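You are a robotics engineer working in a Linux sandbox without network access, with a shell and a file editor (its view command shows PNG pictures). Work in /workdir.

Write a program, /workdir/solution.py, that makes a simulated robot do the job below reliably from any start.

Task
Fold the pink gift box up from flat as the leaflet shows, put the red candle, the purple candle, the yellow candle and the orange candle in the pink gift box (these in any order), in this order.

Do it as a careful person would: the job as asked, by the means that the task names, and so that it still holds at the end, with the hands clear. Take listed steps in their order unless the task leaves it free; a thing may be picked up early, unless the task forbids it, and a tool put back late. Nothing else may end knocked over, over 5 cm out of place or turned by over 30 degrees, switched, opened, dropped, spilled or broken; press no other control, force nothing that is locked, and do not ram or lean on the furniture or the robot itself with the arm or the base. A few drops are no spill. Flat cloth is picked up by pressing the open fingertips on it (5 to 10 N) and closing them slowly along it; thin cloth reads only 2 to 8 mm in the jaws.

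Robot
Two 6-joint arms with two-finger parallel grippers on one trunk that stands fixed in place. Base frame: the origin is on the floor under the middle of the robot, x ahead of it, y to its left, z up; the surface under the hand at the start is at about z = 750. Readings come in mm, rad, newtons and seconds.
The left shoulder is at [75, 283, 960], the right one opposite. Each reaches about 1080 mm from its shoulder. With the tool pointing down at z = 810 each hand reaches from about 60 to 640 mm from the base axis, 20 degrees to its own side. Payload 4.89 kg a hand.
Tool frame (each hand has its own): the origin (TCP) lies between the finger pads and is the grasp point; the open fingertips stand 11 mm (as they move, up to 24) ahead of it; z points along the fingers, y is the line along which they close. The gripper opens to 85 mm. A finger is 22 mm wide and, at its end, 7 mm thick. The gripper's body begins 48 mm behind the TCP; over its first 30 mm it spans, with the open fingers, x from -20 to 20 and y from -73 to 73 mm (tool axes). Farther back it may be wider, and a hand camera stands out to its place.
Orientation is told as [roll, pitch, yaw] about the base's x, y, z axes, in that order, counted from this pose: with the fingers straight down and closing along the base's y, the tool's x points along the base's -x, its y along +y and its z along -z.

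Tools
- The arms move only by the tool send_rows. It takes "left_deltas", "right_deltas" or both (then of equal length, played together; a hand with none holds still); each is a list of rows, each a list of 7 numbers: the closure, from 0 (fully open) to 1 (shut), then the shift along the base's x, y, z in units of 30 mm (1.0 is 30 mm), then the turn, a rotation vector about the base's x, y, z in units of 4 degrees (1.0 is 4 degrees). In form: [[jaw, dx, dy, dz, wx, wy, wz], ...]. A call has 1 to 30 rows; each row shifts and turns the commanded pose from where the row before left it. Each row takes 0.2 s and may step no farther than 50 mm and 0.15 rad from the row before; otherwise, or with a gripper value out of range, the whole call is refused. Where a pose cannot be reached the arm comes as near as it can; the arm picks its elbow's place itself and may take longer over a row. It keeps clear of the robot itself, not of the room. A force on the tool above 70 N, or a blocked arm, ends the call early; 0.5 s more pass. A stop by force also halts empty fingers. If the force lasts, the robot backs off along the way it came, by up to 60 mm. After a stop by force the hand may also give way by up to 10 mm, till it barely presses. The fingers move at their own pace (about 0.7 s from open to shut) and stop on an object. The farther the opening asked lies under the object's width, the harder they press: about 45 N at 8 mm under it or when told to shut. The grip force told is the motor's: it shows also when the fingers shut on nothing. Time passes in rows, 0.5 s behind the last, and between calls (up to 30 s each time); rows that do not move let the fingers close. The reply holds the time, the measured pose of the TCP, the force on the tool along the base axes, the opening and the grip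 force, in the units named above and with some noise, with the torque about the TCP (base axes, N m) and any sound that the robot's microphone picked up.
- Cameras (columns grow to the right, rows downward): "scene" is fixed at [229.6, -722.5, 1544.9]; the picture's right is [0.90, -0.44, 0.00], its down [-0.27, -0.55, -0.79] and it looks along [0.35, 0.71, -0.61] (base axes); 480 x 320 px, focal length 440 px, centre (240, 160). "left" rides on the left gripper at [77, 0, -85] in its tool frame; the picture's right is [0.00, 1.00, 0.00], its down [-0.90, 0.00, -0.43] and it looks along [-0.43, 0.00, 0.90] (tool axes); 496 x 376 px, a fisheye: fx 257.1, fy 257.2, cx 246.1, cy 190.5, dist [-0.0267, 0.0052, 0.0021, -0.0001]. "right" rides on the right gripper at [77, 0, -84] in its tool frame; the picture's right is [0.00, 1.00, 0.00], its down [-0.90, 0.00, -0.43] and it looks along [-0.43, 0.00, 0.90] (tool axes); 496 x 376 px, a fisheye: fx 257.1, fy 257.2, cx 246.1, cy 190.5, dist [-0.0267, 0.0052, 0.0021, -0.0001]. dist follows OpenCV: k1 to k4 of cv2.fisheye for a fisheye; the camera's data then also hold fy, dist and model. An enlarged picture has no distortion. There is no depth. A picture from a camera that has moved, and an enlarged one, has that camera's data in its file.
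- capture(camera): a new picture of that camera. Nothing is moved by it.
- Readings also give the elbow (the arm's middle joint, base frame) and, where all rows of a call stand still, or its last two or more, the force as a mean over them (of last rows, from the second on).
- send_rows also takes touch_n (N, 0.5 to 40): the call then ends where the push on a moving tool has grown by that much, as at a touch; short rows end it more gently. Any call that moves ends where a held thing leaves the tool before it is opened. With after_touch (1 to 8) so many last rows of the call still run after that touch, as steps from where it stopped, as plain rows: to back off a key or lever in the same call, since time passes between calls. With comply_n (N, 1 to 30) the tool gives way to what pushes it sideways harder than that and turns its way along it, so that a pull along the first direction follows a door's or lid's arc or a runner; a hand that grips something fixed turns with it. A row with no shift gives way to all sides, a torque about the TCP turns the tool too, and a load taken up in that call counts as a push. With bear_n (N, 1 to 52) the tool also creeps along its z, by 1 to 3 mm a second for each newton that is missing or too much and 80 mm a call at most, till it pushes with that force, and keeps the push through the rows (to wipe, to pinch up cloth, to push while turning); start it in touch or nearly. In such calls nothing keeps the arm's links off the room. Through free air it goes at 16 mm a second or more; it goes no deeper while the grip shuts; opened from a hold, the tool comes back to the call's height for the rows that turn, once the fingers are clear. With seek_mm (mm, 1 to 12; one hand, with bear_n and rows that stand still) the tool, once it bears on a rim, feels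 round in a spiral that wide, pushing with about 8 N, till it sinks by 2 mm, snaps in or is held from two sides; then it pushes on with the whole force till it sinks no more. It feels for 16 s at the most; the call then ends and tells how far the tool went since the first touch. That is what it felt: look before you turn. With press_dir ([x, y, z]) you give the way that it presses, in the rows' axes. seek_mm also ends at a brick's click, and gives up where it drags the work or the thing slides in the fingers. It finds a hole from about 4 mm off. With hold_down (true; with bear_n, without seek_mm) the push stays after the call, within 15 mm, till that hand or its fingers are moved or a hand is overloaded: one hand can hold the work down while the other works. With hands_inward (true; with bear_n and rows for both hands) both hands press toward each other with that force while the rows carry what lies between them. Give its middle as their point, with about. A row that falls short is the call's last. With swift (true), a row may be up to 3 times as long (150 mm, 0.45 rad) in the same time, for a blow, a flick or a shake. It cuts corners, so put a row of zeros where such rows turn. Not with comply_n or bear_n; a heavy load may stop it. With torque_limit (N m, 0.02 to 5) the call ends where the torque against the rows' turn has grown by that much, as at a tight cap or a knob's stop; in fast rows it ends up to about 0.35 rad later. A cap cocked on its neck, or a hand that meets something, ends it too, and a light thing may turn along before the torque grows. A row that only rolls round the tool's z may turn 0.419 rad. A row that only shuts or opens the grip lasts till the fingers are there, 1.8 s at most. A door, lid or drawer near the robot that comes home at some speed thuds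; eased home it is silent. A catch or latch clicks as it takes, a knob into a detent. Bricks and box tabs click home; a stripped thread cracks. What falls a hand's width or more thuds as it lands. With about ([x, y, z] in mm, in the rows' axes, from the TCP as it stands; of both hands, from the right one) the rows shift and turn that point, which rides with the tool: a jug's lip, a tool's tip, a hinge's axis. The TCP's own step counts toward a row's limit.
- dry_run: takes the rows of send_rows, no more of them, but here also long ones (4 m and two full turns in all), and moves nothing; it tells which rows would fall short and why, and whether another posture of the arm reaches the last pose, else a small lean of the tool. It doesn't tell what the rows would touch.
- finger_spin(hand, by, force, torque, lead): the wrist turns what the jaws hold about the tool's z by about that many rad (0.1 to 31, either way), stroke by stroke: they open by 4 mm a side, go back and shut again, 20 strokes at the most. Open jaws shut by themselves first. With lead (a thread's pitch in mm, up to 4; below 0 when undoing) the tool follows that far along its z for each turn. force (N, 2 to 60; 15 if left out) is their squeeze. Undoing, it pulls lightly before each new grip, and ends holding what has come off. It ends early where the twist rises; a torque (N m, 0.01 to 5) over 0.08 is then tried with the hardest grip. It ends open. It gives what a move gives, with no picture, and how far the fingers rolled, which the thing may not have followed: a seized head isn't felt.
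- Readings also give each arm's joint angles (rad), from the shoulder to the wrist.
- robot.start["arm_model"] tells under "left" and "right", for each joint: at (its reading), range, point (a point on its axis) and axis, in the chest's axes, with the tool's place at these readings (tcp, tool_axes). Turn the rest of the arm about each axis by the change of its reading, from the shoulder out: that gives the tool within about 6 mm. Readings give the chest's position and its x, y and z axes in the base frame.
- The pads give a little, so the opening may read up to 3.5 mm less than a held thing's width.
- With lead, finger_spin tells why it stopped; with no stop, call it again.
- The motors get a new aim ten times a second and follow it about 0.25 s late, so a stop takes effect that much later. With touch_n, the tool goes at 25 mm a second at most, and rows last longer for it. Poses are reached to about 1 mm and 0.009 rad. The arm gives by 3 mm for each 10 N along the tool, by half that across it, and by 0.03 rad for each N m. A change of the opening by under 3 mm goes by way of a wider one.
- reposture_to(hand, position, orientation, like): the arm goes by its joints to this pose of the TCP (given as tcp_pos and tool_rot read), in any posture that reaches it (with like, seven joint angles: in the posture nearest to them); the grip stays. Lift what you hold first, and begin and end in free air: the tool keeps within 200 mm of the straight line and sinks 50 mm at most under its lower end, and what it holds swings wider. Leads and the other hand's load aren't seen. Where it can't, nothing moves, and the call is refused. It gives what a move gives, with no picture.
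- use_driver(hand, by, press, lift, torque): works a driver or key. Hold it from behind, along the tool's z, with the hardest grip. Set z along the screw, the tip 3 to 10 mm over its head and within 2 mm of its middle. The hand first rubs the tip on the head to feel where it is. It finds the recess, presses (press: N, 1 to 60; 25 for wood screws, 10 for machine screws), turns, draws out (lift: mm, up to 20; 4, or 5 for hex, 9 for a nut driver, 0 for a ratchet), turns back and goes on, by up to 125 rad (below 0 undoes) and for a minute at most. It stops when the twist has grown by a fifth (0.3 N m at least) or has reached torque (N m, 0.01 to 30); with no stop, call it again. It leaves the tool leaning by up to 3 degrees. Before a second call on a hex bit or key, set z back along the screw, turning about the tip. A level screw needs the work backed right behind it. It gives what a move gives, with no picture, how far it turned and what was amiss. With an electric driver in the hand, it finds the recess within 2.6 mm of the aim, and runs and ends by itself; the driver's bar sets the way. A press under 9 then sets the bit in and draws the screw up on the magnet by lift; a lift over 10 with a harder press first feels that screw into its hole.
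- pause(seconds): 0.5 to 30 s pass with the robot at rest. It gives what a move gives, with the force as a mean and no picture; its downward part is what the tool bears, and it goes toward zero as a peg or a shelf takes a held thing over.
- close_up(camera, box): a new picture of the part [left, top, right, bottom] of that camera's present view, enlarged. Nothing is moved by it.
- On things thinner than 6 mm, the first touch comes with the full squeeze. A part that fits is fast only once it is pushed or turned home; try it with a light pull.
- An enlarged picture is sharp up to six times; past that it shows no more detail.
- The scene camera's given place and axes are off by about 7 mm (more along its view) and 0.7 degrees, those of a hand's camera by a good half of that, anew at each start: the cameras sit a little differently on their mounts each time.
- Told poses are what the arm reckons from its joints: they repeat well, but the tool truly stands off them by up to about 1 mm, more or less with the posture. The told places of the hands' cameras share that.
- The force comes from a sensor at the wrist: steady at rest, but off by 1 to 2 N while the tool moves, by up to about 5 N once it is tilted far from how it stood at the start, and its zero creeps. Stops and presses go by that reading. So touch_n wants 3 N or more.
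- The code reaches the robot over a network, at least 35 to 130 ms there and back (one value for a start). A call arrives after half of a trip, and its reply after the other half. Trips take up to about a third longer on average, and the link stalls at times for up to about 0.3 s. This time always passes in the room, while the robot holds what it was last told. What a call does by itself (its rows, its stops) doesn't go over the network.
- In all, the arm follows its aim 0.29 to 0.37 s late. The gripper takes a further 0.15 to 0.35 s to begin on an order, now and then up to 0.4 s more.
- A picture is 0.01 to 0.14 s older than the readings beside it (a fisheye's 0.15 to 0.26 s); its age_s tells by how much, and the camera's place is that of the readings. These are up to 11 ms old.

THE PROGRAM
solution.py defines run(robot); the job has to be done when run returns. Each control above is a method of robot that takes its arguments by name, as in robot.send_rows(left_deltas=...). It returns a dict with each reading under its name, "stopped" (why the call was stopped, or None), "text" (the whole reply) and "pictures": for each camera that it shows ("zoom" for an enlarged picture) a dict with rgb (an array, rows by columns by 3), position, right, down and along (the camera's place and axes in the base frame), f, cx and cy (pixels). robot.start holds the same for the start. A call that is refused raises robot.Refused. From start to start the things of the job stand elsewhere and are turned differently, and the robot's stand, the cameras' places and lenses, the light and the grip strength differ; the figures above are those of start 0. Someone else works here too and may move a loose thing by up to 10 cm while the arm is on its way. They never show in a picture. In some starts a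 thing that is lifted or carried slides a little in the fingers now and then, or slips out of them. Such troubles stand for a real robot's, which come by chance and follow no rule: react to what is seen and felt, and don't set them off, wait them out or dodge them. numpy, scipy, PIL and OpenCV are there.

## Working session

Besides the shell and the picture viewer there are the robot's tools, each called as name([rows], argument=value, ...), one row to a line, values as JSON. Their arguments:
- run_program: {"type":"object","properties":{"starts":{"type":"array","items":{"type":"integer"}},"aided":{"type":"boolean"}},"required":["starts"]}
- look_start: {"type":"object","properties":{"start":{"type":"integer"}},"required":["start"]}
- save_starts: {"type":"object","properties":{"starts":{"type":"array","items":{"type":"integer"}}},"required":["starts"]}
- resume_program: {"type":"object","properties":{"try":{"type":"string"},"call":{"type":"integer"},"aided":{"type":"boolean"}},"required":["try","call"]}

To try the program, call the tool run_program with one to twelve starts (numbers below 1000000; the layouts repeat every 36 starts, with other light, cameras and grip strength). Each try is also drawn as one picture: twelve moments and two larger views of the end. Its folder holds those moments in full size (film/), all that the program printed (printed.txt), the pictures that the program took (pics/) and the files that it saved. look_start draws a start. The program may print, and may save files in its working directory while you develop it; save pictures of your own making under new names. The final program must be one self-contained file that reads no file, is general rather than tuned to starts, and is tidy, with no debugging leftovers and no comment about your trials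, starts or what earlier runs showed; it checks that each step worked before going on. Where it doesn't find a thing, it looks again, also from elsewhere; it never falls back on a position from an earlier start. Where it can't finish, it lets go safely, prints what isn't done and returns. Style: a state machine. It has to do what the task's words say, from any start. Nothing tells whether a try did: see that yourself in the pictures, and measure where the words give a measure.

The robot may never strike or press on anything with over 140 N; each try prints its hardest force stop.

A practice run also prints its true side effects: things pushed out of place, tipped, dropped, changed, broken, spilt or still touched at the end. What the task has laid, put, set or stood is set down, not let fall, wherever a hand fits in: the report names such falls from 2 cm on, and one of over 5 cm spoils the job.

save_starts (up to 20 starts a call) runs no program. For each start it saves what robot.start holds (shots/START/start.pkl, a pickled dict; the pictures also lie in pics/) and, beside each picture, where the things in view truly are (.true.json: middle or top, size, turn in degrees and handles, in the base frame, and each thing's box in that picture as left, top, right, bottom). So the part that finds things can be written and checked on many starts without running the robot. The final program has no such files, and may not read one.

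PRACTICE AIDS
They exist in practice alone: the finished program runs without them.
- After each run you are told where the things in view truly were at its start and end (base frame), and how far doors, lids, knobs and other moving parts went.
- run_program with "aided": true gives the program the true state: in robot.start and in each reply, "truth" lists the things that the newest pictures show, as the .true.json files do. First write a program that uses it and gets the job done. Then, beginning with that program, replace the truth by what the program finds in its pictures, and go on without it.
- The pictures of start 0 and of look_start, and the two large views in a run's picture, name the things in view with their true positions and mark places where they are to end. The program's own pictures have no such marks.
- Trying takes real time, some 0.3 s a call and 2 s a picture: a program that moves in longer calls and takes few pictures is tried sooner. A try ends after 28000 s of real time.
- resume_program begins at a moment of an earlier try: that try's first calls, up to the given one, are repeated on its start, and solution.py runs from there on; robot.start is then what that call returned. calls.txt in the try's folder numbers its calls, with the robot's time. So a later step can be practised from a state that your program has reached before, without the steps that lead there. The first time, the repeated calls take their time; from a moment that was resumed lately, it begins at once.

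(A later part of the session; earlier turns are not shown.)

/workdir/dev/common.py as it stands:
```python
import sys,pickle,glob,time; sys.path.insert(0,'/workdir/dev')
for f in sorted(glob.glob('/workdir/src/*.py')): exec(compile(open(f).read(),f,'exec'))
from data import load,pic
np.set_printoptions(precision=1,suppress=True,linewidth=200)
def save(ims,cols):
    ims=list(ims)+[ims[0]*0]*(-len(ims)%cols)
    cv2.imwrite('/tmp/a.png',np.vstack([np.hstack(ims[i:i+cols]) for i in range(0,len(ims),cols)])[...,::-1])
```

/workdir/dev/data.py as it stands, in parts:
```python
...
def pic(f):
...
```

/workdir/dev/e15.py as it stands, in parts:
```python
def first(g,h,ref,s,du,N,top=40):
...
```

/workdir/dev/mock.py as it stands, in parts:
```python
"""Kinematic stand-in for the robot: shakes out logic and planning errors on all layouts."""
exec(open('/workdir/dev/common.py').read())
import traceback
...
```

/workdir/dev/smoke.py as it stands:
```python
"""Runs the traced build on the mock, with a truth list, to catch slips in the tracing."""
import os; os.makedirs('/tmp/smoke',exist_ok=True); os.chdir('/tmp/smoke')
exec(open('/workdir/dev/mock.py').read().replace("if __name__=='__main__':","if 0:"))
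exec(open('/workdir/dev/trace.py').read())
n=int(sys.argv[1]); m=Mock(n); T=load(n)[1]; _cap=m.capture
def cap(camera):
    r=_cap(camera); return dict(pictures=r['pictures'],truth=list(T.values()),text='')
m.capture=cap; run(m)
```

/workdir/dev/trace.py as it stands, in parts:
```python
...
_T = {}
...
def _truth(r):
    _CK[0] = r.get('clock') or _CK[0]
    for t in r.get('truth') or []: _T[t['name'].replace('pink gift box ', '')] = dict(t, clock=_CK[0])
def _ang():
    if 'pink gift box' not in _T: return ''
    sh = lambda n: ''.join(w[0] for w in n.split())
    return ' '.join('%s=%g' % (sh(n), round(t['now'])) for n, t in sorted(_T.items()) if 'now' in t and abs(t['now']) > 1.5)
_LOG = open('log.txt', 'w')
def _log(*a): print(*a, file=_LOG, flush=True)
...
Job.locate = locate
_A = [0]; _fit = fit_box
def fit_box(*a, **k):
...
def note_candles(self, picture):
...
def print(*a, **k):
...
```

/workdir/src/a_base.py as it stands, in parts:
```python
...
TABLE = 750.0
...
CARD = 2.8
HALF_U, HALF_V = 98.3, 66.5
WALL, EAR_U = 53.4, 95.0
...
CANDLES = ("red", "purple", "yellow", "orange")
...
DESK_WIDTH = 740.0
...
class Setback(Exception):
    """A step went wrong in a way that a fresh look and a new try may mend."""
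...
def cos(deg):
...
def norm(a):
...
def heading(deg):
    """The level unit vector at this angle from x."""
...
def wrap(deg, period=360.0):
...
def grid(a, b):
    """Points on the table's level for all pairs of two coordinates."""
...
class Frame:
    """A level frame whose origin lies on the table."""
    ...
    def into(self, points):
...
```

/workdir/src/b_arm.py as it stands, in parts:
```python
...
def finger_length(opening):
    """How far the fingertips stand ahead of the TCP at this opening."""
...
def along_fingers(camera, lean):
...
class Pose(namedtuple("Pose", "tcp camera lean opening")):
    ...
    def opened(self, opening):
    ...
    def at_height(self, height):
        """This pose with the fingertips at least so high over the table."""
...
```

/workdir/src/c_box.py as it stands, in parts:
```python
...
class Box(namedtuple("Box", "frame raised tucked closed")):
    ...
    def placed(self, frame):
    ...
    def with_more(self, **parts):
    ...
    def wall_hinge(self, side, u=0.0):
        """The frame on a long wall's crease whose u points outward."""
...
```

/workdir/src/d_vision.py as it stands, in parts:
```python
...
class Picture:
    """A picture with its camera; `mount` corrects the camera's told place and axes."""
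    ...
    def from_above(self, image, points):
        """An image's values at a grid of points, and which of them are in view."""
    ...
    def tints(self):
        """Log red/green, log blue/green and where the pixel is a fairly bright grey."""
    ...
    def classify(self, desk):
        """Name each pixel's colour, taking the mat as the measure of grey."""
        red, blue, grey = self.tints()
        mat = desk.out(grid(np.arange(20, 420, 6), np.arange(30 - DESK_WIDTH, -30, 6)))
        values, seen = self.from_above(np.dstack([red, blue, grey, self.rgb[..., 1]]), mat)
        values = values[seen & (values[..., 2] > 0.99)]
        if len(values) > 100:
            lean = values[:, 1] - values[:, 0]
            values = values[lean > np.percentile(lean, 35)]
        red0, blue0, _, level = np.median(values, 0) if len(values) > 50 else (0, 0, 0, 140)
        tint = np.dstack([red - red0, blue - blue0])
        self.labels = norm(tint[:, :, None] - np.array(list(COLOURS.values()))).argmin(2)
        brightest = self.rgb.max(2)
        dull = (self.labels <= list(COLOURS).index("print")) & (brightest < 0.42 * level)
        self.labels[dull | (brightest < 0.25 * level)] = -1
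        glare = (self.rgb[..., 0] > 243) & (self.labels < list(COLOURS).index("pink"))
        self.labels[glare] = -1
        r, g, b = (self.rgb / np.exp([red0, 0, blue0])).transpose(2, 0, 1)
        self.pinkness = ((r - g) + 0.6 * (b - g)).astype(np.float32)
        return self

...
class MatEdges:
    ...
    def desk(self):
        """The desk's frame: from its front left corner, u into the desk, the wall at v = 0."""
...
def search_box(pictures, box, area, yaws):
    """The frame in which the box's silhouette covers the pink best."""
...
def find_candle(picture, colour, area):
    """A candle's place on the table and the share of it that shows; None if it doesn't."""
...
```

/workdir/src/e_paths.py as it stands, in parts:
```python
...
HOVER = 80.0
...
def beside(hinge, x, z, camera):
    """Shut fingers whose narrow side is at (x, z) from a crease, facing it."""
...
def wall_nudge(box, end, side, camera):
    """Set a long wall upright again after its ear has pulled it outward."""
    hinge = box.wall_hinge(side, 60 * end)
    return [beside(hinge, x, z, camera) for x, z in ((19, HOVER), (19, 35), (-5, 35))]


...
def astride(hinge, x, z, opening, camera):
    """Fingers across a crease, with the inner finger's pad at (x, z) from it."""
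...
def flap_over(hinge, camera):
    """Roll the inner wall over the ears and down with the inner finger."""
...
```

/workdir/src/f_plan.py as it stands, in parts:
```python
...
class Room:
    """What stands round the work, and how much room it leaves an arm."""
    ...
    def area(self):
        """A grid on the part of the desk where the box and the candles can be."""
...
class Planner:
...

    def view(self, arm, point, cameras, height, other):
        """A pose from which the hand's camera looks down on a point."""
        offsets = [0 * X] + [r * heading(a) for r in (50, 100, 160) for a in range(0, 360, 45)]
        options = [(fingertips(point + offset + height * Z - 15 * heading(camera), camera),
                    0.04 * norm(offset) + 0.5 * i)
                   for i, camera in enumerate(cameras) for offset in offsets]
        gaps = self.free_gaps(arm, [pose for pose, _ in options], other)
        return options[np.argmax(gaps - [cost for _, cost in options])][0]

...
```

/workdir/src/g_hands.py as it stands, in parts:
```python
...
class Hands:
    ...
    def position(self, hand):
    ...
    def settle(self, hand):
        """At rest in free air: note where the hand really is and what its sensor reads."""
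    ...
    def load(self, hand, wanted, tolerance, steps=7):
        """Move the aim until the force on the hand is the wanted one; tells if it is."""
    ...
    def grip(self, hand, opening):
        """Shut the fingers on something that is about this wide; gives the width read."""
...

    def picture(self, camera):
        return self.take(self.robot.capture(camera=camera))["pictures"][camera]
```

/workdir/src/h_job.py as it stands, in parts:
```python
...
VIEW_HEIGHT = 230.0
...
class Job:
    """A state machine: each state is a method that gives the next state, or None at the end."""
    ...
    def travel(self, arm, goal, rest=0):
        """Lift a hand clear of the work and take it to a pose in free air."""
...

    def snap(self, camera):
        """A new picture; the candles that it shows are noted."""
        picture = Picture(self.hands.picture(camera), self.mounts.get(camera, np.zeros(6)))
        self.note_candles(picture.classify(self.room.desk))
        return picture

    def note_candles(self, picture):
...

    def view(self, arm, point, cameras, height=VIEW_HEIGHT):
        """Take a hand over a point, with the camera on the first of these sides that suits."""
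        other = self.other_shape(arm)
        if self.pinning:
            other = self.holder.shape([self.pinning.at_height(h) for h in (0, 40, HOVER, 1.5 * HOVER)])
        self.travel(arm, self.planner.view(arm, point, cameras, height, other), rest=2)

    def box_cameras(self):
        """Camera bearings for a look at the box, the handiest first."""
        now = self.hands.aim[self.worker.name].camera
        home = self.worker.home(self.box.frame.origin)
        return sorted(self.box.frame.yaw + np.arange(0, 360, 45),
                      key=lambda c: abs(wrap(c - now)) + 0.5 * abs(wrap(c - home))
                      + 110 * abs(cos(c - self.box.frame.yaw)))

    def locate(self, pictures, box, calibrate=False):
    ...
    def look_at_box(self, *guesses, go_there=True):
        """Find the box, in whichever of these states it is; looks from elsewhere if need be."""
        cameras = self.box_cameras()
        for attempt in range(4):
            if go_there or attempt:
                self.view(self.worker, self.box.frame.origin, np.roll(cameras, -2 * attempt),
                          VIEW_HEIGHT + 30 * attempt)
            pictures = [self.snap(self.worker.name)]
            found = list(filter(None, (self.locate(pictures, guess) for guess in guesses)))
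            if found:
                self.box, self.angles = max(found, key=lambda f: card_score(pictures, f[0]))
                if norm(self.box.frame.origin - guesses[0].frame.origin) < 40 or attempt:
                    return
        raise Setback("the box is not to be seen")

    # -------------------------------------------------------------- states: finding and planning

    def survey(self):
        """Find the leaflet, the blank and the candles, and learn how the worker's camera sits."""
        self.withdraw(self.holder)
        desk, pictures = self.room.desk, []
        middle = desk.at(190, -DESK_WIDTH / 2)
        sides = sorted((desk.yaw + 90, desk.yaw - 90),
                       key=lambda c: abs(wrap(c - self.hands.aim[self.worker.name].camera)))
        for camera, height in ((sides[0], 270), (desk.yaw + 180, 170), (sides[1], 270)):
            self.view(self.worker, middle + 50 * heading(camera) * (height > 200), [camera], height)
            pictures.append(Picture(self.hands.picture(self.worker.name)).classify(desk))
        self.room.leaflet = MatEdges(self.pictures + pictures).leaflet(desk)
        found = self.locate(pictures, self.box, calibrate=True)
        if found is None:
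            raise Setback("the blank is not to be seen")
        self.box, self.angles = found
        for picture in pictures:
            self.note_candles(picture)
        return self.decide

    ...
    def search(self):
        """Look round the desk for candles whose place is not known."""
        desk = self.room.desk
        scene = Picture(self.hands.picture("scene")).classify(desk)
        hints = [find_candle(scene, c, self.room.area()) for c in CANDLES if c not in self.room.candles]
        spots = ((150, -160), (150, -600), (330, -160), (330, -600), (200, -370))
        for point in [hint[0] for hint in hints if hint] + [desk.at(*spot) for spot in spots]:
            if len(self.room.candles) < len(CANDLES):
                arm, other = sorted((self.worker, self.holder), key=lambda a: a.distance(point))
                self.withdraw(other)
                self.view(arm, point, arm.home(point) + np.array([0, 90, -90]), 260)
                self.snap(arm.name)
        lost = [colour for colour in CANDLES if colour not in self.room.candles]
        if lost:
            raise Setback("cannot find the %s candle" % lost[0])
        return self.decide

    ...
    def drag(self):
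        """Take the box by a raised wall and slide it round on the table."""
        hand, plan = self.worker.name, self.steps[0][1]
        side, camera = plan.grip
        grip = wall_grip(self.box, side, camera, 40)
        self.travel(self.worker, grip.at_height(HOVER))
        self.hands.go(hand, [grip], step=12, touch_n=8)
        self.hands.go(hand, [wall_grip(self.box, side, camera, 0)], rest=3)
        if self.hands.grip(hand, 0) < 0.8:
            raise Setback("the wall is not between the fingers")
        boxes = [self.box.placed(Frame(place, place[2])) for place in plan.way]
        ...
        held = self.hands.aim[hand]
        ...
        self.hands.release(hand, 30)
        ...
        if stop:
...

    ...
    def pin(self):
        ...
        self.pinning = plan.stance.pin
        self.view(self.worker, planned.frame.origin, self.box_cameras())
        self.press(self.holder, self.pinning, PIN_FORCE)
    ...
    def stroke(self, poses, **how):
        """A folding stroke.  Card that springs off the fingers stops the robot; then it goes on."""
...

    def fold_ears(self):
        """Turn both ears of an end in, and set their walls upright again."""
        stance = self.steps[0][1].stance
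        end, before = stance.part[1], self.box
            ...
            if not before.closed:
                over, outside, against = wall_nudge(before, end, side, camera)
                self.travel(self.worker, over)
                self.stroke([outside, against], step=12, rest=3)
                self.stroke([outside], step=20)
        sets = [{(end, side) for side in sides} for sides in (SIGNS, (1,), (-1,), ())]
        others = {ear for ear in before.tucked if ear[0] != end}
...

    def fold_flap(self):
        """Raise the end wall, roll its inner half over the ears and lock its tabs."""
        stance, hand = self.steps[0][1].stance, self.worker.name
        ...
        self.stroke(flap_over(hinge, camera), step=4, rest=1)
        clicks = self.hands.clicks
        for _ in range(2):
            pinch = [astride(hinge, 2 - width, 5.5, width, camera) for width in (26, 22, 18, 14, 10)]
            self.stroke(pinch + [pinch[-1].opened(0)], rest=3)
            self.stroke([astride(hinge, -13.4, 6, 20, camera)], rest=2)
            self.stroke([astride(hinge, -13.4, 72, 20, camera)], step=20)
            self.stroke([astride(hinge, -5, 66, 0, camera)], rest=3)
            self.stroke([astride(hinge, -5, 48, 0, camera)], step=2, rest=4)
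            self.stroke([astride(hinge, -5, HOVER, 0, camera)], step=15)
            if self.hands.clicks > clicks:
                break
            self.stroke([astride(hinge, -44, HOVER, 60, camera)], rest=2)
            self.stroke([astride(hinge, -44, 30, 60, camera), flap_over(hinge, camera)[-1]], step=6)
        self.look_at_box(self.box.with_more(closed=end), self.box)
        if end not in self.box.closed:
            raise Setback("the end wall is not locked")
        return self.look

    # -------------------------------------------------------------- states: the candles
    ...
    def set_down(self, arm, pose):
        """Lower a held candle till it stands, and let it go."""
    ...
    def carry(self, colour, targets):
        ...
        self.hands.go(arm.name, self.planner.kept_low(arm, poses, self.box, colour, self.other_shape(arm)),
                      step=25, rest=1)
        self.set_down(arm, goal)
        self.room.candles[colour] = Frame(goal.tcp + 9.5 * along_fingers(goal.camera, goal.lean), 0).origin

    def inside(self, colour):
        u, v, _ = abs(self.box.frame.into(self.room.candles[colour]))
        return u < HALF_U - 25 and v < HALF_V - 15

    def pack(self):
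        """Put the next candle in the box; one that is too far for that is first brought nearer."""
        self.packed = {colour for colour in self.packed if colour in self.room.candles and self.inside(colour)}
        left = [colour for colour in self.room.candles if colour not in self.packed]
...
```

resume_program(try="042_start22", call=143, aided=true)

```text
start 22: the program ran to its end; ended at 415 s after 30 calls; force stops 0; side effects: gift box is still touched; picture: runs/044_start22/film.png
truly, at the start (base frame, mm): pink gift box middle [790.0, 341.0, 751.0], turned 96.0 degrees; red candle middle [926.0, 596.0, 769.0], turned -149.0 degrees; pink gift box inside top [787.0, 340.0, 753.0], turned 96.0 degrees; purple candle middle [694.0, 590.0, 769.0], turned -154.0 degrees; yellow candle middle [679.0, -66.0, 769.0], turned -17.0 degrees; orange candle middle [763.0, -29.0, 769.0], turned 92.0 degrees; pink gift box right back ear middle [687.0, 455.0, 751.0], turned to 0.0 degrees (shut 90.0, open 0.0); pink gift box left back ear middle [712.0, 208.0, 751.0], turned to 0.0 degrees (shut 90.0, open 0.0); pink gift box back wall middle [698.0, 331.0, 751.0], turned to 0.0 degrees (shut 90.0, open 0.0); pink gift box right inner wall middle [772.0, 524.0, 751.0], turned to 0.0 degrees (shut 90.0, open 0.0); pink gift box left inner wall middle [809.0, 157.0, 751.0], turned to 0.0 degrees (shut 90.0, open 0.0); pink gift box right wall top middle [775.0, 495.0, 751.0], turned to 0.0 degrees (shut 90.0, open 0.0); pink gift box right outer wall middle [778.0, 465.0, 751.0], turned to 0.0 degrees (shut 90.0, open 0.0); pink gift box left wall top middle [806.0, 187.0, 751.0], turned to 0.0 degrees (shut 90.0, open 0.0); pink gift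 box left outer wall middle [803.0, 216.0, 751.0], turned to 0.0 degrees (shut 90.0, open 0.0); green t-shirt middle [810.0, -224.0, 781.0], its own corners (two of the hem, then the upper outer ends) [[781.0, -258.0, 752.0], [792.0, -200.0, 751.0], [777.0, -138.0, 751.0], [846.0, -272.0, 751.0]], the middle of its top edge [829.0, -160.0, 769.0], 20% lying open
truly, at the end (base frame, mm): pink gift box middle [785.0, 297.0, 751.0], turned 48.0 degrees; red candle middle [926.0, 596.0, 769.0], turned -149.0 degrees; pink gift box inside top [782.0, 300.0, 753.0], turned 48.0 degrees; purple candle middle [694.0, 590.0, 769.0], turned -154.0 degrees; yellow candle middle [679.0, -66.0, 769.0], turned -17.0 degrees; orange candle middle [763.0, -29.0, 769.0], turned 92.0 degrees; pink gift box right wall top middle [850.0, 367.0, 804.0], turned to 91.0 degrees (shut 90.0, open 0.0); pink gift box right inner wall middle [847.0, 365.0, 778.0], turned to 88.3 degrees (shut 90.0, open 0.0); pink gift box right outer wall middle [852.0, 370.0, 778.0], turned to 89.4 degrees (shut 90.0, open 0.0); pink gift box right back ear middle [821.0, 393.0, 778.0], turned to 89.5 degrees (shut 90.0, open 0.0); pink gift box left outer wall middle [701.0, 205.0, 752.0], turned to 0.8 degrees (shut 90.0, open 0.0); pink gift box front wall middle [836.0, 251.0, 778.0], turned to 86.0 degrees (shut 90.0, open 0.0); pink gift box back wall middle [735.0, 343.0, 778.0], turned to 86.9 degrees (shut 90.0, open 0.0); pink gift box left front ear middle [757.0, 156.0, 776.0], turned to -12.0 degrees (shut 90.0, open 0.0); pink gift box left back ear middle [645.0, 259.0, 776.0], turned to -20.1 degrees (shut 90.0, open 0.0); pink gift box left wall top middle [681.0, 183.0, 752.0], turned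 to -0.0 degrees (shut 90.0, open 0.0)
truly, parts that move: pink gift box right back ear turns from 90 (shut) to 0 (open) degrees: 0 at the start, 0 to 89.5 on the way, 89.5 at the end; pink gift box left back ear turns from 90 (shut) to 0 (open) degrees: 0 at the start, -20.1 to 0 on the way, -20.1 at the end; pink gift box back wall turns from 90 (shut) to 0 (open) degrees: 0 at the start, 0 to 86.9 on the way, 86.9 at the end; pink gift box right inner wall turns from 90 (shut) to 0 (open) degrees: 0 at the start, 0 to 98.1 on the way, 88.3 at the end; pink gift box left inner wall turns from 90 (shut) to 0 (open) degrees: 0 at the start, 0 to 0 on the way, 0 at the end; pink gift box right wall top turns from 90 (shut) to 0 (open) degrees: 0 at the start, 0 to 91 on the way, 91 at the end; pink gift box right outer wall turns from 90 (shut) to 0 (open) degrees: 0 at the start, 0 to 89.5 on the way, 89.4 at the end; pink gift box left wall top turns from 90 (shut) to 0 (open) degrees: 0 at the start, 0 to 0 on the way, -0 at the end
{'pink gift box': array([-1.1, -2.1,  1. ]), 'right wall top': array([94.5, -1. , 55. ]), 'right inner wall': array([90.9, -1.5, 29. ]), 'right outer wall': array([98. , -1.8, 28. ]), 'left outer wall': array([-125.7,   -2.9,    2. ]), 'front wall': array([ -0.3, -70.8,  28. ]), 'right back ear': array([93.8, 36.6, 28. ]), 'back wall': array([-1.3, 65.8, 28. ]), 'left front ear': array([-124.4,  -76.5,   26. ]), 'left back ear': array([-124. ,   74.9,   26. ]), 'left wall top': array([-155.4,   -3.1,    2. ])}
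(-5, 48) [-3.9  0.8 14.2] [94.1 -0.4 79.5] {'right wall top': 81.5, 'right inner wall': 97.7, 'right outer wall': 89.5} None
up [ 0.4 -0.2  1. ] [94.1 -0.3 86.8] {'right wall top': 81.6, 'right inner wall': 97.5, 'right outer wall': 89.5} None
(-5, 46) [-2.1 -0.3 17. ] [94.1 -0.6 79.1] {'right wall top': 85.1, 'right inner wall': 94.1, 'right outer wall': 89.5} None
up [-0.1 -0.3  0.8] [93.8 -0.6 86.8] {'right wall top': 85.1, 'right inner wall': 94.1, 'right outer wall': 89.5} None
(-5, 44) [-3.5 -0.2 19. ] [94.1 -0.4 79. ] {'right wall top': 86.5, 'right inner wall': 92.7, 'right outer wall': 89.4} None
up [-0.1 -0.7  0.6] [94.1 -0.4 86.7] {'right wall top': 86.5, 'right inner wall': 92.7, 'right outer wall': 89.4} None
(-9, 48) [-3.5  0.7 11.9] [90.  -0.4 78.9] {'right wall top': 86.6, 'right inner wall': 92.7, 'right outer wall': 89.4} None
up [ 0.1 -0.6  1. ] [90.  -0.1 86.5] {'right wall top': 86.6, 'right inner wall': 92.7, 'right outer wall': 89.4} None
(-9, 46) [-2.7 -2.3 15.6] [90.2 -0.4 78.8] {'right wall top': 86.8, 'right inner wall': 92.5, 'right outer wall': 89.4} None
up [ 0.3 -0.5  0.3] [90.2 -0.4 86.5] {'right wall top': 86.8, 'right inner wall': 92.4, 'right outer wall': 89.4} None
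(-9, 44) [-4.1 -2.2 19.4] [90.  -0.5 78.2] {'right wall top': 90.5, 'right inner wall': 88.7, 'right outer wall': 89.4} None
up [-0.1 -0.9  0.4] [90.  -0.6 86.5] {'right wall top': 91.0, 'right inner wall': 88.3, 'right outer wall': 89.4} None
```

```bash
cd /workdir; cp -r src /tmp/src_042; cat > dev/sub.py <<'EOF'
def sub(f, a, b, n=1):
    f='/workdir/src/'+f if '/' not in f else f
    s=open(f).read(); assert s.count(a)==n, (f,a,s.count(a))
    open(f,'w').write(s.replace(a,b))
EOF
python - <<'EOF'
exec(open('/workdir/dev/sub.py').read())
V,J,E,P='d_vision.py','h_job.py','e_paths.py','f_plan.py'
sub(V,'''        red, blue, grey = self.tints()
        mat = desk.out(grid(np.arange(20, 420, 6), np.arange(30 - DESK_WIDTH, -30, 6)))
''','''        mat = desk.out(grid(np.arange(20, 420, 6), np.arange(30 - DESK_WIDTH, -30, 6)))
        green, seen = self.from_above(self.rgb[..., 1], mat)
        if seen.sum() > 200:
            self.rgb *= 110 / np.clip(np.percentile(green[seen], 75), 30, 110)
        red, blue, grey = self.tints()
''')
sub(V,'(brightest < 0.25 * level)','(brightest < 0.16 * level)')
sub(E,'''    """Set a long wall upright again after its ear has pulled it outward."""
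    hinge = box.wall_hinge(side, 60 * end)
    return [beside(hinge, x, z, camera) for x, z in ((19, HOVER), (19, 35), (-5, 35))]
''','''    """Come up to a long wall that its ear has pulled outward."""
    hinge = box.wall_hinge(side, 60 * end)
    return [beside(hinge, x, z, camera) for x, z in ((19, HOVER), (19, 35), (1, 35))]
''')
sub(J,'''                over, outside, against = wall_nudge(before, end, side, camera)
                self.travel(self.worker, over)
                self.stroke([outside, against], step=12, rest=3)
                self.stroke([outside], step=20)
''','''                self.right_wall(end, side, camera)
''')
sub(J,'''    def fold_ears(self):
        """Turn both ears of an end in, and set their walls upright again."""
''','''    def right_wall(self, end, side, camera):
        """Push a long wall back upright, till its ear bears on the floor of the box."""
        over, outside, against = wall_nudge(self.box, end, side, camera)
        self.travel(self.worker, over)
        self.stroke([outside], step=12, rest=3)
        self.hands.settle(self.worker.name)
        self.stroke([against], step=8, rest=3)
        self.hands.load(self.worker.name, 5 * side * self.box.frame.v, 1.6, steps=4)
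        self.stroke([outside], step=20)

    def fold_ears(self):
        """Turn both ears of an end in."""
''')
sub(J,'''        clicks = self.hands.clicks
        for _ in range(2):
            pinch = [astride(hinge, 2 - width, 5.5, width, camera) for width in (26, 22, 18, 14, 10)]
            self.stroke(pinch + [pinch[-1].opened(0)], rest=3)
            self.stroke([astride(hinge, -13.4, 6, 20, camera)], rest=2)
            self.stroke([astride(hinge, -13.4, 72, 20, camera)], step=20)
            self.stroke([astride(hinge, -5, 66, 0, camera)], rest=3)
            self.stroke([astride(hinge, -5, 48, 0, camera)], step=2, rest=4)
            self.stroke([astride(hinge, -5, HOVER, 0, camera)], step=15)
            if self.hands.clicks > clicks:
                break
            self.stroke([astride(hinge, -44, HOVER, 60, camera)], rest=2)
            self.stroke([astride(hinge, -44, 30, 60, camera), flap_over(hinge, camera)[-1]], step=6)
        self.look_at_box(self.box.with_more(closed=end), self.box)
        if end not in self.box.closed:
            raise Setback("the end wall is not locked")
        return self.look
''','''        locked = self.lock(hinge, camera)
        for _ in range(2):
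            if not locked:
                self.stroke([astride(hinge, -44, HOVER, 60, camera)], rest=2)
                self.stroke([astride(hinge, -44, 30, 60, camera), flap_over(hinge, camera)[-1]], step=6)
                locked = self.lock(hinge, camera)
        before = self.box
        self.look_at_box(before.with_more(closed=end), before)
        if end not in self.box.closed:
            raise Setback("the end wall did not come up")
        if not locked:
            print("the tabs of an end wall do not go into their slots")
            self.box = before
            return None
        return self.look
''')
sub(J,'''    def fold_flap(self):
''','''    def lock(self, hinge, camera):
        """Pinch an end wall shut and press on its rim; tells if the tabs went home."""
        hand, clicks = self.worker.name, self.hands.clicks
        pinch = [astride(hinge, 2 - width, 5.5, width, camera) for width in (26, 22, 18, 14, 10)]
        self.stroke(pinch + [pinch[-1].opened(0)], rest=3)
        self.stroke([astride(hinge, -13.4, 6, 20, camera)], rest=2)
        self.stroke([astride(hinge, -13.4, 72, 20, camera)], step=20)
        self.stroke([astride(hinge, -6, 66, 0, camera)], rest=3)
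        self.stroke([astride(hinge, -6, 48, 0, camera)], step=2, rest=4)
        self.hands.load(hand, 21 * Z, 3, steps=2)
        rim = self.hands.position(hand)[2] - finger_length(0) - TABLE
        self.stroke([astride(hinge, -6, HOVER, 0, camera)], step=15)
        return self.hands.clicks > clicks or rim < WALL + CARD

    def fold_flap(self):
''')
sub(J,'''        """Find the box, in whichever of these states it is; looks from elsewhere if need be."""
''','''        """Find the box in one of these states, the likeliest first; looks from elsewhere if need be."""
''')
sub(J,'''                self.view(self.worker, self.box.frame.origin, np.roll(cameras, -2 * attempt),
                          VIEW_HEIGHT + 30 * attempt)
''','''                self.view_box(attempt)
''')
sub(J,'''        cameras = self.box_cameras()
        for attempt in range(4):
''','''        for attempt in range(4):
''')
sub(J,'''                self.box, self.angles = max(found, key=lambda f: card_score(pictures, f[0]))
''','''                scores = [card_score(pictures, box) - 70 * i for i, (box, _) in enumerate(found)]
                self.box, self.angles = found[np.argmax(scores)]
''')
sub(J,'''    def box_cameras(self):
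        """Camera bearings for a look at the box, the handiest first."""
        now = self.hands.aim[self.worker.name].camera
        home = self.worker.home(self.box.frame.origin)
        return sorted(self.box.frame.yaw + np.arange(0, 360, 45),
                      key=lambda c: abs(wrap(c - now)) + 0.5 * abs(wrap(c - home))
                      + 110 * abs(cos(c - self.box.frame.yaw)))
''','''    def view_box(self, attempt=0):
        """Take the worker's camera over the box; a later attempt looks from another side."""
        frame = self.box.frame
        wish = self.hands.aim[self.worker.name].camera + 180 * (attempt > 0)
        cameras = sorted(frame.yaw + np.arange(0, 360, 45),
                         key=lambda c: abs(wrap(c - wish)) + 110 * abs(cos(c - frame.yaw))
                         + 0.5 * abs(wrap(c - self.worker.home(frame.origin))))
        self.view(self.worker, frame.origin, cameras, VIEW_HEIGHT + 30 * attempt,
                  aside=30 if len(self.box.raised) == 2 else 62)
''')
sub(J,'''    def view(self, arm, point, cameras, height=VIEW_HEIGHT):
''','''    def view(self, arm, point, cameras, height, aside=62):
''')
sub(J,'self.planner.view(arm, point, cameras, height, other)','self.planner.view(arm, point, cameras, height, aside, other)')
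sub(J,'self.view(self.worker, planned.frame.origin, self.box_cameras())','self.view_box()')
sub(P,'''    def view(self, arm, point, cameras, height, other):
        """A pose from which the hand's camera looks down on a point."""''','''    def view(self, arm, point, cameras, height, aside, other):
        """A pose from which the hand's camera, so far aside, looks down on a point."""''')
sub(P,'height * Z - 15 * heading(camera), camera)','height * Z + (aside - 77) * heading(camera), camera)')
sub(J,'''    # -------------------------------------------------------------- states: finding and planning
''','''    def confirm_box(self, hand):
        """A glance from close by, before a hand goes down into the box."""
        pictures = [self.picture(hand)]
        frame = search_box(pictures, self.box, self.room.area(), [self.box.frame.yaw])
        if frame is None or card_score(pictures, self.box) < 0.8 * card_score(pictures, self.box.placed(frame)):
            raise Setback("the box has been moved")

    # -------------------------------------------------------------- states: finding and planning
''')
sub(J,'''    def snap(self, camera):
        """A new picture; the candles that it shows are noted."""
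        picture = Picture(self.hands.picture(camera), self.mounts.get(camera, np.zeros(6)))
        self.note_candles(picture.classify(self.room.desk))
        return picture
''','''    def picture(self, camera):
        mount = self.mounts.get(camera, np.zeros(6))
        return Picture(self.hands.picture(camera), mount).classify(self.room.desk)

    def snap(self, hand):
        """A new picture; the candles that it shows are noted."""
        picture = self.picture(hand)
        self.note_candles(picture)
        return picture
''')
sub(J,'pictures.append(Picture(self.hands.picture(self.worker.name)).classify(desk))','pictures.append(self.picture(self.worker.name))')
sub(J,'scene = Picture(self.hands.picture("scene")).classify(desk)','scene = self.picture("scene")')
sub(J,'''        self.travel(self.worker, grip.at_height(HOVER))
''','''        self.travel(self.worker, grip.at_height(HOVER), rest=2)
        self.confirm_box(hand)
''')
sub(J,'''                      step=25, rest=1)
        self.set_down(arm, goal)
        self.room.candles[colour] = Frame(goal.tcp + 9.5 * along_fingers(goal.camera, goal.lean), 0).origin

    def inside(self, colour):
        u, v, _ = abs(self.box.frame.into(self.room.candles[colour]))
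        return u < HALF_U - 25 and v < HALF_V - 15
''','''                      step=25, rest=2)
        foot = Frame(goal.tcp + 9.5 * along_fingers(goal.camera, goal.lean), 0).origin
        if self.inside(foot):
            self.confirm_box(arm.name)
        self.set_down(arm, goal)
        self.room.candles[colour] = foot

    def inside(self, foot):
        u, v, _ = abs(self.box.frame.into(foot))
        return u < HALF_U - 25 and v < HALF_V - 15
''')
sub(J,'''{colour for colour in self.packed if colour in self.room.candles and self.inside(colour)}''','''{c for c, foot in self.room.candles.items() if c in self.packed and self.inside(foot)}''')
T='/workdir/dev/trace.py'
sub(T,'''    for t in r.get('truth') or []: _T[''','''    for t in r.get('truth') or []:
        o = _T.get(t['name'])
        if o and 'centre' in t and (t['name'].endswith('candle') or t['name'] == 'pink gift box') and norm(np.subtract(o['centre'], t['centre'])) > 12:
            _log('  MOVED', t['name'], np.subtract(t['centre'], o['centre']), 'since t%.0f' % o['clock'])
    for t in r.get('truth') or []: _T[''')
sub(T,'''_A = [0];''','''_confirm = Job.confirm_box
def confirm_box(self, hand):
    global card_score
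    cs = card_score; got = []
    card_score = lambda *a: got.append(cs(*a)) or got[-1]
    try: _confirm(self, hand)
    finally:
        card_score = cs; _log('  confirm', got, '%.2f' % (got[0] / got[1]) if len(got) > 1 and got[1] else '')
Job.confirm_box = confirm_box
_A = [0];''')
EOF
cat > /tmp/v2.py <<'EOF'
import sys; src=sys.argv[1]
exec(open('/workdir/dev/common.py').read().replace('/workdir/src/',src))
out={}
for R in sorted(glob.glob('/workdir/runs/042_start*/')):
    st=pickle.load(open(R+'state_7.pkl','rb')); F=lambda p:Frame(p,p[2]); room=Room(F(st['desk']),F(st['leaflet'])); area=room.area()
    for f in sorted(glob.glob(R+'pics/*.png'))[::2]:
        P=Picture(pic(f),st['mounts'].get(f[:-4].split('_')[-1],np.zeros(6))).classify(room.desk)
        for c in CANDLES: out[f[14:],c]=find_candle(P,c,area)
pickle.dump(out,open(sys.argv[2],'wb'))
EOF
export OMP_NUM_THREADS=1; python /tmp/v2.py /tmp/src_042/ /tmp/c0.pkl & python /tmp/v2.py /workdir/src/ /tmp/c1.pkl; wait; python - <<'EOF'
import pickle,numpy as np
a,b=[pickle.load(open(f,'rb')) for f in('/tmp/c0.pkl','/tmp/c1.pkl')]
print(len(a),sum(v is not None for v in a.values()),sum(v is not None for v in b.values()))
for k in a:
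    if (a[k] is None)!=(b[k] is None) or a[k] and np.linalg.norm(a[k][0]-b[k][0])>3: print(k,*[v and (v[0][:2].round().tolist(),round(float(v[1]),2)) for v in (a[k],b[k])])
EOF
```

```text
528 360 362
('042_start14/pics/007_right.png', 'orange') ([443.0, -494.0], 0.36) ([446.0, -492.0], 0.36)
('042_start14/pics/051_right.png', 'red') None ([1090.0, -241.0], 0.35)
('042_start14/pics/102_right.png', 'orange') None ([424.0, -511.0], 0.37)
```

```bash
cd /workdir && ls && wc -l src/* && cat dev/build.sh && (time python dev/smoke.py 25) 2>&1 | tail -30
```

```text
dev
pics
runs
shots
solution.py
src
start0
  112 src/a_base.py
  123 src/b_arm.py
   85 src/c_box.py
  290 src/d_vision.py
   87 src/e_paths.py
  407 src/f_plan.py
   99 src/g_hands.py
  530 src/h_job.py
 1733 total
#!/bin/bash
cd /workdir
if [ "$1" = final ]; then cat src/*.py > solution.py; else cat src/*.py dev/trace.py $@ > solution.py; fi
python -c "import ast;ast.parse(open('solution.py').read())" && wc -l solution.py
done
t 510.94999999998424 real 34

real	0m34.931s
user	0m37.233s
sys	0m1.527s
```

```bash
cd /workdir && cat src/a_base.py src/b_arm.py
```

```text
"""Fold the pink gift box from flat and put the four candles into it.

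One hand, the holder, pins the box to the table while the other, the worker,
folds it.  Lengths are in mm, angles in degrees, forces in N.  The box's frame
has u along the long walls, v across them and z up from the table.
"""
from collections import namedtuple
from itertools import product

import cv2
import numpy as np
from scipy.optimize import least_squares
from scipy.spatial.transform import Rotation

TABLE = 750.0
X, Y, Z = np.eye(3)
HANDS = ("left", "right")
SIGNS = (1, -1)

# The blank, measured between the middles of its creases.
CARD = 2.8
HALF_U, HALF_V = 98.3, 66.5
WALL, EAR_U = 53.4, 95.0
STRIP, FLAP = 6.8, 111.2
EAR_OUTLINE = ((0, 1.5), (58, 1.5), (62, 5), (62, 35.5), (37, 49), (0, 51.5))

CANDLES = ("red", "purple", "yellow", "orange")
CANDLE_R, CANDLE_H = 24.0, 39.0
DESK_WIDTH = 740.0
LEAFLET_WIDTH, LEAFLET_LENGTH, LEAFLET_LEAN = 420.0, 297.0, 30.0


class Setback(Exception):
    """A step went wrong in a way that a fresh look and a new try may mend."""


# ------------------------------------------------------------------ geometry

def cos(deg):
    return np.cos(np.radians(deg))


def sin(deg):
    return np.sin(np.radians(deg))


def norm(a):
    return np.linalg.norm(a, axis=-1)


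def heading(deg):
    """The level unit vector at this angle from x."""
    return np.array([cos(deg), sin(deg), 0.0])


def bearing(a):
    return float(np.degrees(np.arctan2(a[1], a[0])))


def wrap(deg, period=360.0):
    return (deg + period / 2) % period - period / 2


def rotation(vector):
    """The matrix of a rotation vector in degrees."""
    return Rotation.from_rotvec(np.radians(vector)).as_matrix()


def turn_between(start, end):
    """The rotation vector (degrees, base axes) from one orientation to another."""
    return np.degrees(Rotation.from_matrix(end @ start.T).as_rotvec())


def grid(a, b):
    """Points on the table's level for all pairs of two coordinates."""
    u, v = np.meshgrid(a, b, indexing="ij")
    return np.stack([u, v, np.zeros(u.shape)], -1)


def cuboid_gap(points, low, high):
    """The distance of points from an upright cuboid; below zero inside it."""
    beyond = np.maximum(np.subtract(low, points), np.subtract(points, high))
    return norm(np.maximum(beyond, 0)) + np.minimum(beyond.max(-1), 0)


class Frame:
    """A level frame whose origin lies on the table."""

    def __init__(self, point, yaw):
        self.origin = np.array([point[0], point[1], TABLE])
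        self.yaw = float(yaw)
        c, s = cos(yaw), sin(yaw)
        self.axes = np.array([[c, -s, 0.0], [s, c, 0.0], [0.0, 0.0, 1.0]])
        self.u, self.v = self.axes[:, 0], self.axes[:, 1]

    def at(self, u, v=0.0, z=0.0):
        return self.origin + u * self.u + v * self.v + z * Z

    def out(self, local):
        return self.origin + np.asarray(local) @ self.axes.T

    def into(self, points):
        return (np.asarray(points) - self.origin) @ self.axes

    def moved(self, du=0.0, dv=0.0, dyaw=0.0):
        return Frame(self.at(du, dv), self.yaw + dyaw)

    def apart(self, other):
        """How far the rim of a box in this frame is from that in the other."""
        return norm(self.origin - other.origin) + 2 * abs(wrap(self.yaw - other.yaw))


# ------------------------------------------------------------------ the arms

def finger_length(opening):
    """How far the fingertips stand ahead of the TCP at this opening."""
    return np.sqrt(57.5 ** 2 - (opening / 2 - 5.65) ** 2) - 33.0


def tool_axes(camera, lean):
    """Fingers down, the camera at this bearing, the hand leaning toward the camera."""
    c, s, cl, sl = np.broadcast_arrays(cos(camera), sin(camera), cos(lean), sin(lean))
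    rows = ((cl * c, s, -sl * c), (cl * s, -c, -sl * s), (-sl, 0 * c, -cl))
    return np.stack([np.stack(row, -1) for row in rows], -2)


def along_fingers(camera, lean):
    return -sin(lean) * heading(camera) - cos(lean) * Z


class Pose(namedtuple("Pose", "tcp camera lean opening")):
    """A hand's TCP, its camera's bearing, its lean toward the camera and its opening."""

    @property
    def axes(self):
        return tool_axes(self.camera, self.lean)

    @property
    def tip(self):
        return self.tcp + along_fingers(self.camera, self.lean) * finger_length(self.opening)

    def shifted(self, shift):
        return self._replace(tcp=self.tcp + shift)

    def opened(self, opening):
        return self._replace(opening=opening)

    def at_height(self, height):
        """This pose with the fingertips at least so high over the table."""
        return self.shifted(Z * max(0.0, TABLE + height - self.tip[2]))


def fingertips(point, camera, opening=0.0, lean=0.0):
    """The pose that puts the middle between the fingertips at a point."""
    return Pose(point - along_fingers(camera, lean) * finger_length(opening), camera, lean, opening)


def swing(start, end):
    """Poses at even steps from one to another; the camera turns by the bearings' difference."""
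    shift, turn, lean = end.tcp - start.tcp, end.camera - start.camera, end.lean - start.lean
    count = int(max(norm(shift) / 38, np.hypot(turn, lean) / 7.9)) + 1
    return [Pose(start.tcp + s * shift, start.camera + s * turn, start.lean + s * lean, end.opening)
            for s in np.arange(1, count + 1) / count]


Shape = namedtuple("Shape", "centres radii reachable")


def shape_gap(a, b):
    """The clearance between every pose of one shape and every pose of another."""
    p, q = a.centres.reshape(-1, 3), b.centres.reshape(-1, 3)
    squares = (p ** 2).sum(1)[:, None] + (q ** 2).sum(1) - 2 * p @ q.T
    distance = np.sqrt(np.maximum(squares, 0)).reshape(a.centres.shape[:2] + b.centres.shape[:2])
    return ((distance - b.radii).min(3) - a.radii[:, None]).min(1)


class Arm:
    """Where an arm's links are for given poses of its hand, as spheres."""

    UPPER, FORE, SIDE, WRIST, TOOL = 425.0, 392.0, 134.0, 100.0, 242.0
    # On the hand: x, y when shut, y when open, z from the TCP, radius.
    FINGER = ((4, 6, 48.5, 10, 7), (-4, 6, 48.5, 10, 7), (0, 4, 46.5, -8, 11), (0, 15, 57, -28, 14),
              (0, 29, 58, -46, 17), (0, 46, 59, -67, 19), (0, 15, 19, -66, 21))
    BODY = ((0, 0, 0, -95, 30), (0, 0, 0, -125, 40), (0, 0, 0, -160, 42), (0, 0, 0, -200, 42),
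            (-41, 0, 0, -112, 19), (55, 0, 0, -110, 11), (82, 0, 0, -101, 23))

    def __init__(self, name, start):
        self.name = name
        self.base = np.add(start["chest position"], start["arm_model"][name]["point"][0])
        self.inward = 1.0 if name == "right" else -1.0
        finger = np.array(self.FINGER, float)
        self.hand = np.vstack([finger, finger * (1, -1, -1, 1, 1), self.BODY])

    def distance(self, point):
        return norm((point - self.base)[..., :2])

    def home(self, point):
        """The bearing from a point to this arm's base."""
        return bearing(self.base - point)

    def shape(self, poses):
        tcp, camera, lean, opening = map(np.array, zip(*poses))
        axes, opening = tool_axes(camera, lean), opening[:, None] / 85
        x, z = axes[:, :, 0], axes[:, :, 2]
        wrist3 = tcp - self.TOOL * z
        out = wrist3 - self.base
        radius = np.maximum(norm(out[:, :2]), self.SIDE + 1)
        pan = np.arctan2(out[:, 1], out[:, 0]) - self.inward * np.arcsin(self.SIDE / radius)
        ahead = np.column_stack([np.cos(pan), np.sin(pan), 0 * pan])
        inner = self.inward * np.cross(Z, ahead)
        link = self.inward * np.cross(z, inner)
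        link /= norm(link)[:, None]
        wrist2 = wrist3 - self.WRIST * link
        wrist1 = wrist2 - 127 * inner
        far, high = ((wrist1 - self.base) * ahead).sum(1), wrist1[:, 2] - self.base[2]
        span = np.hypot(far, high)
        bend = (self.UPPER ** 2 + span ** 2 - self.FORE ** 2) / (2 * self.UPPER * span)
        lift = (np.arctan2(high, far) + np.arccos(np.clip(bend, -1, 1)))[:, None]
        elbow = self.base + 7 * inner + self.UPPER * (np.cos(lift) * ahead + np.sin(lift) * Z)
        # The last joint cannot turn the camera straight away from the arm.
        reachable = ((span < self.UPPER + self.FORE - 12) & (span > 170) & (far > 110)
                     & ((link * x).sum(1) < cos(12)))
        shoulder = self.base + 138 * inner
        links = [(wrist3 - 12 * z, 44), (wrist2 + 20 * link, 44), (wrist2 - 18 * link, 44),
                 (wrist1 + 45 * inner, 44), (wrist1 - 28 * inner, 46)]
        links += [(wrist1 + s * (elbow - wrist1), 46) for s in np.arange(1, 7) / 7]
        links += [(elbow, 62), (elbow + 70 * inner, 62), (elbow + 145 * inner, 66)]
        links += [(shoulder + s * (elbow + 131 * inner - shoulder), 58) for s in np.arange(5) / 5]
        hx, shut, wide, hz, radii = self.hand.T
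        local = np.stack(np.broadcast_arrays(hx, shut + (wide - shut) * opening, hz), -1)
        centres = np.concatenate([tcp[:, None] + local @ axes.transpose(0, 2, 1),
                                  np.stack([c for c, _ in links], 1)], 1)
        return Shape(centres, np.concatenate([radii, [r for _, r in links]]), reachable)
```

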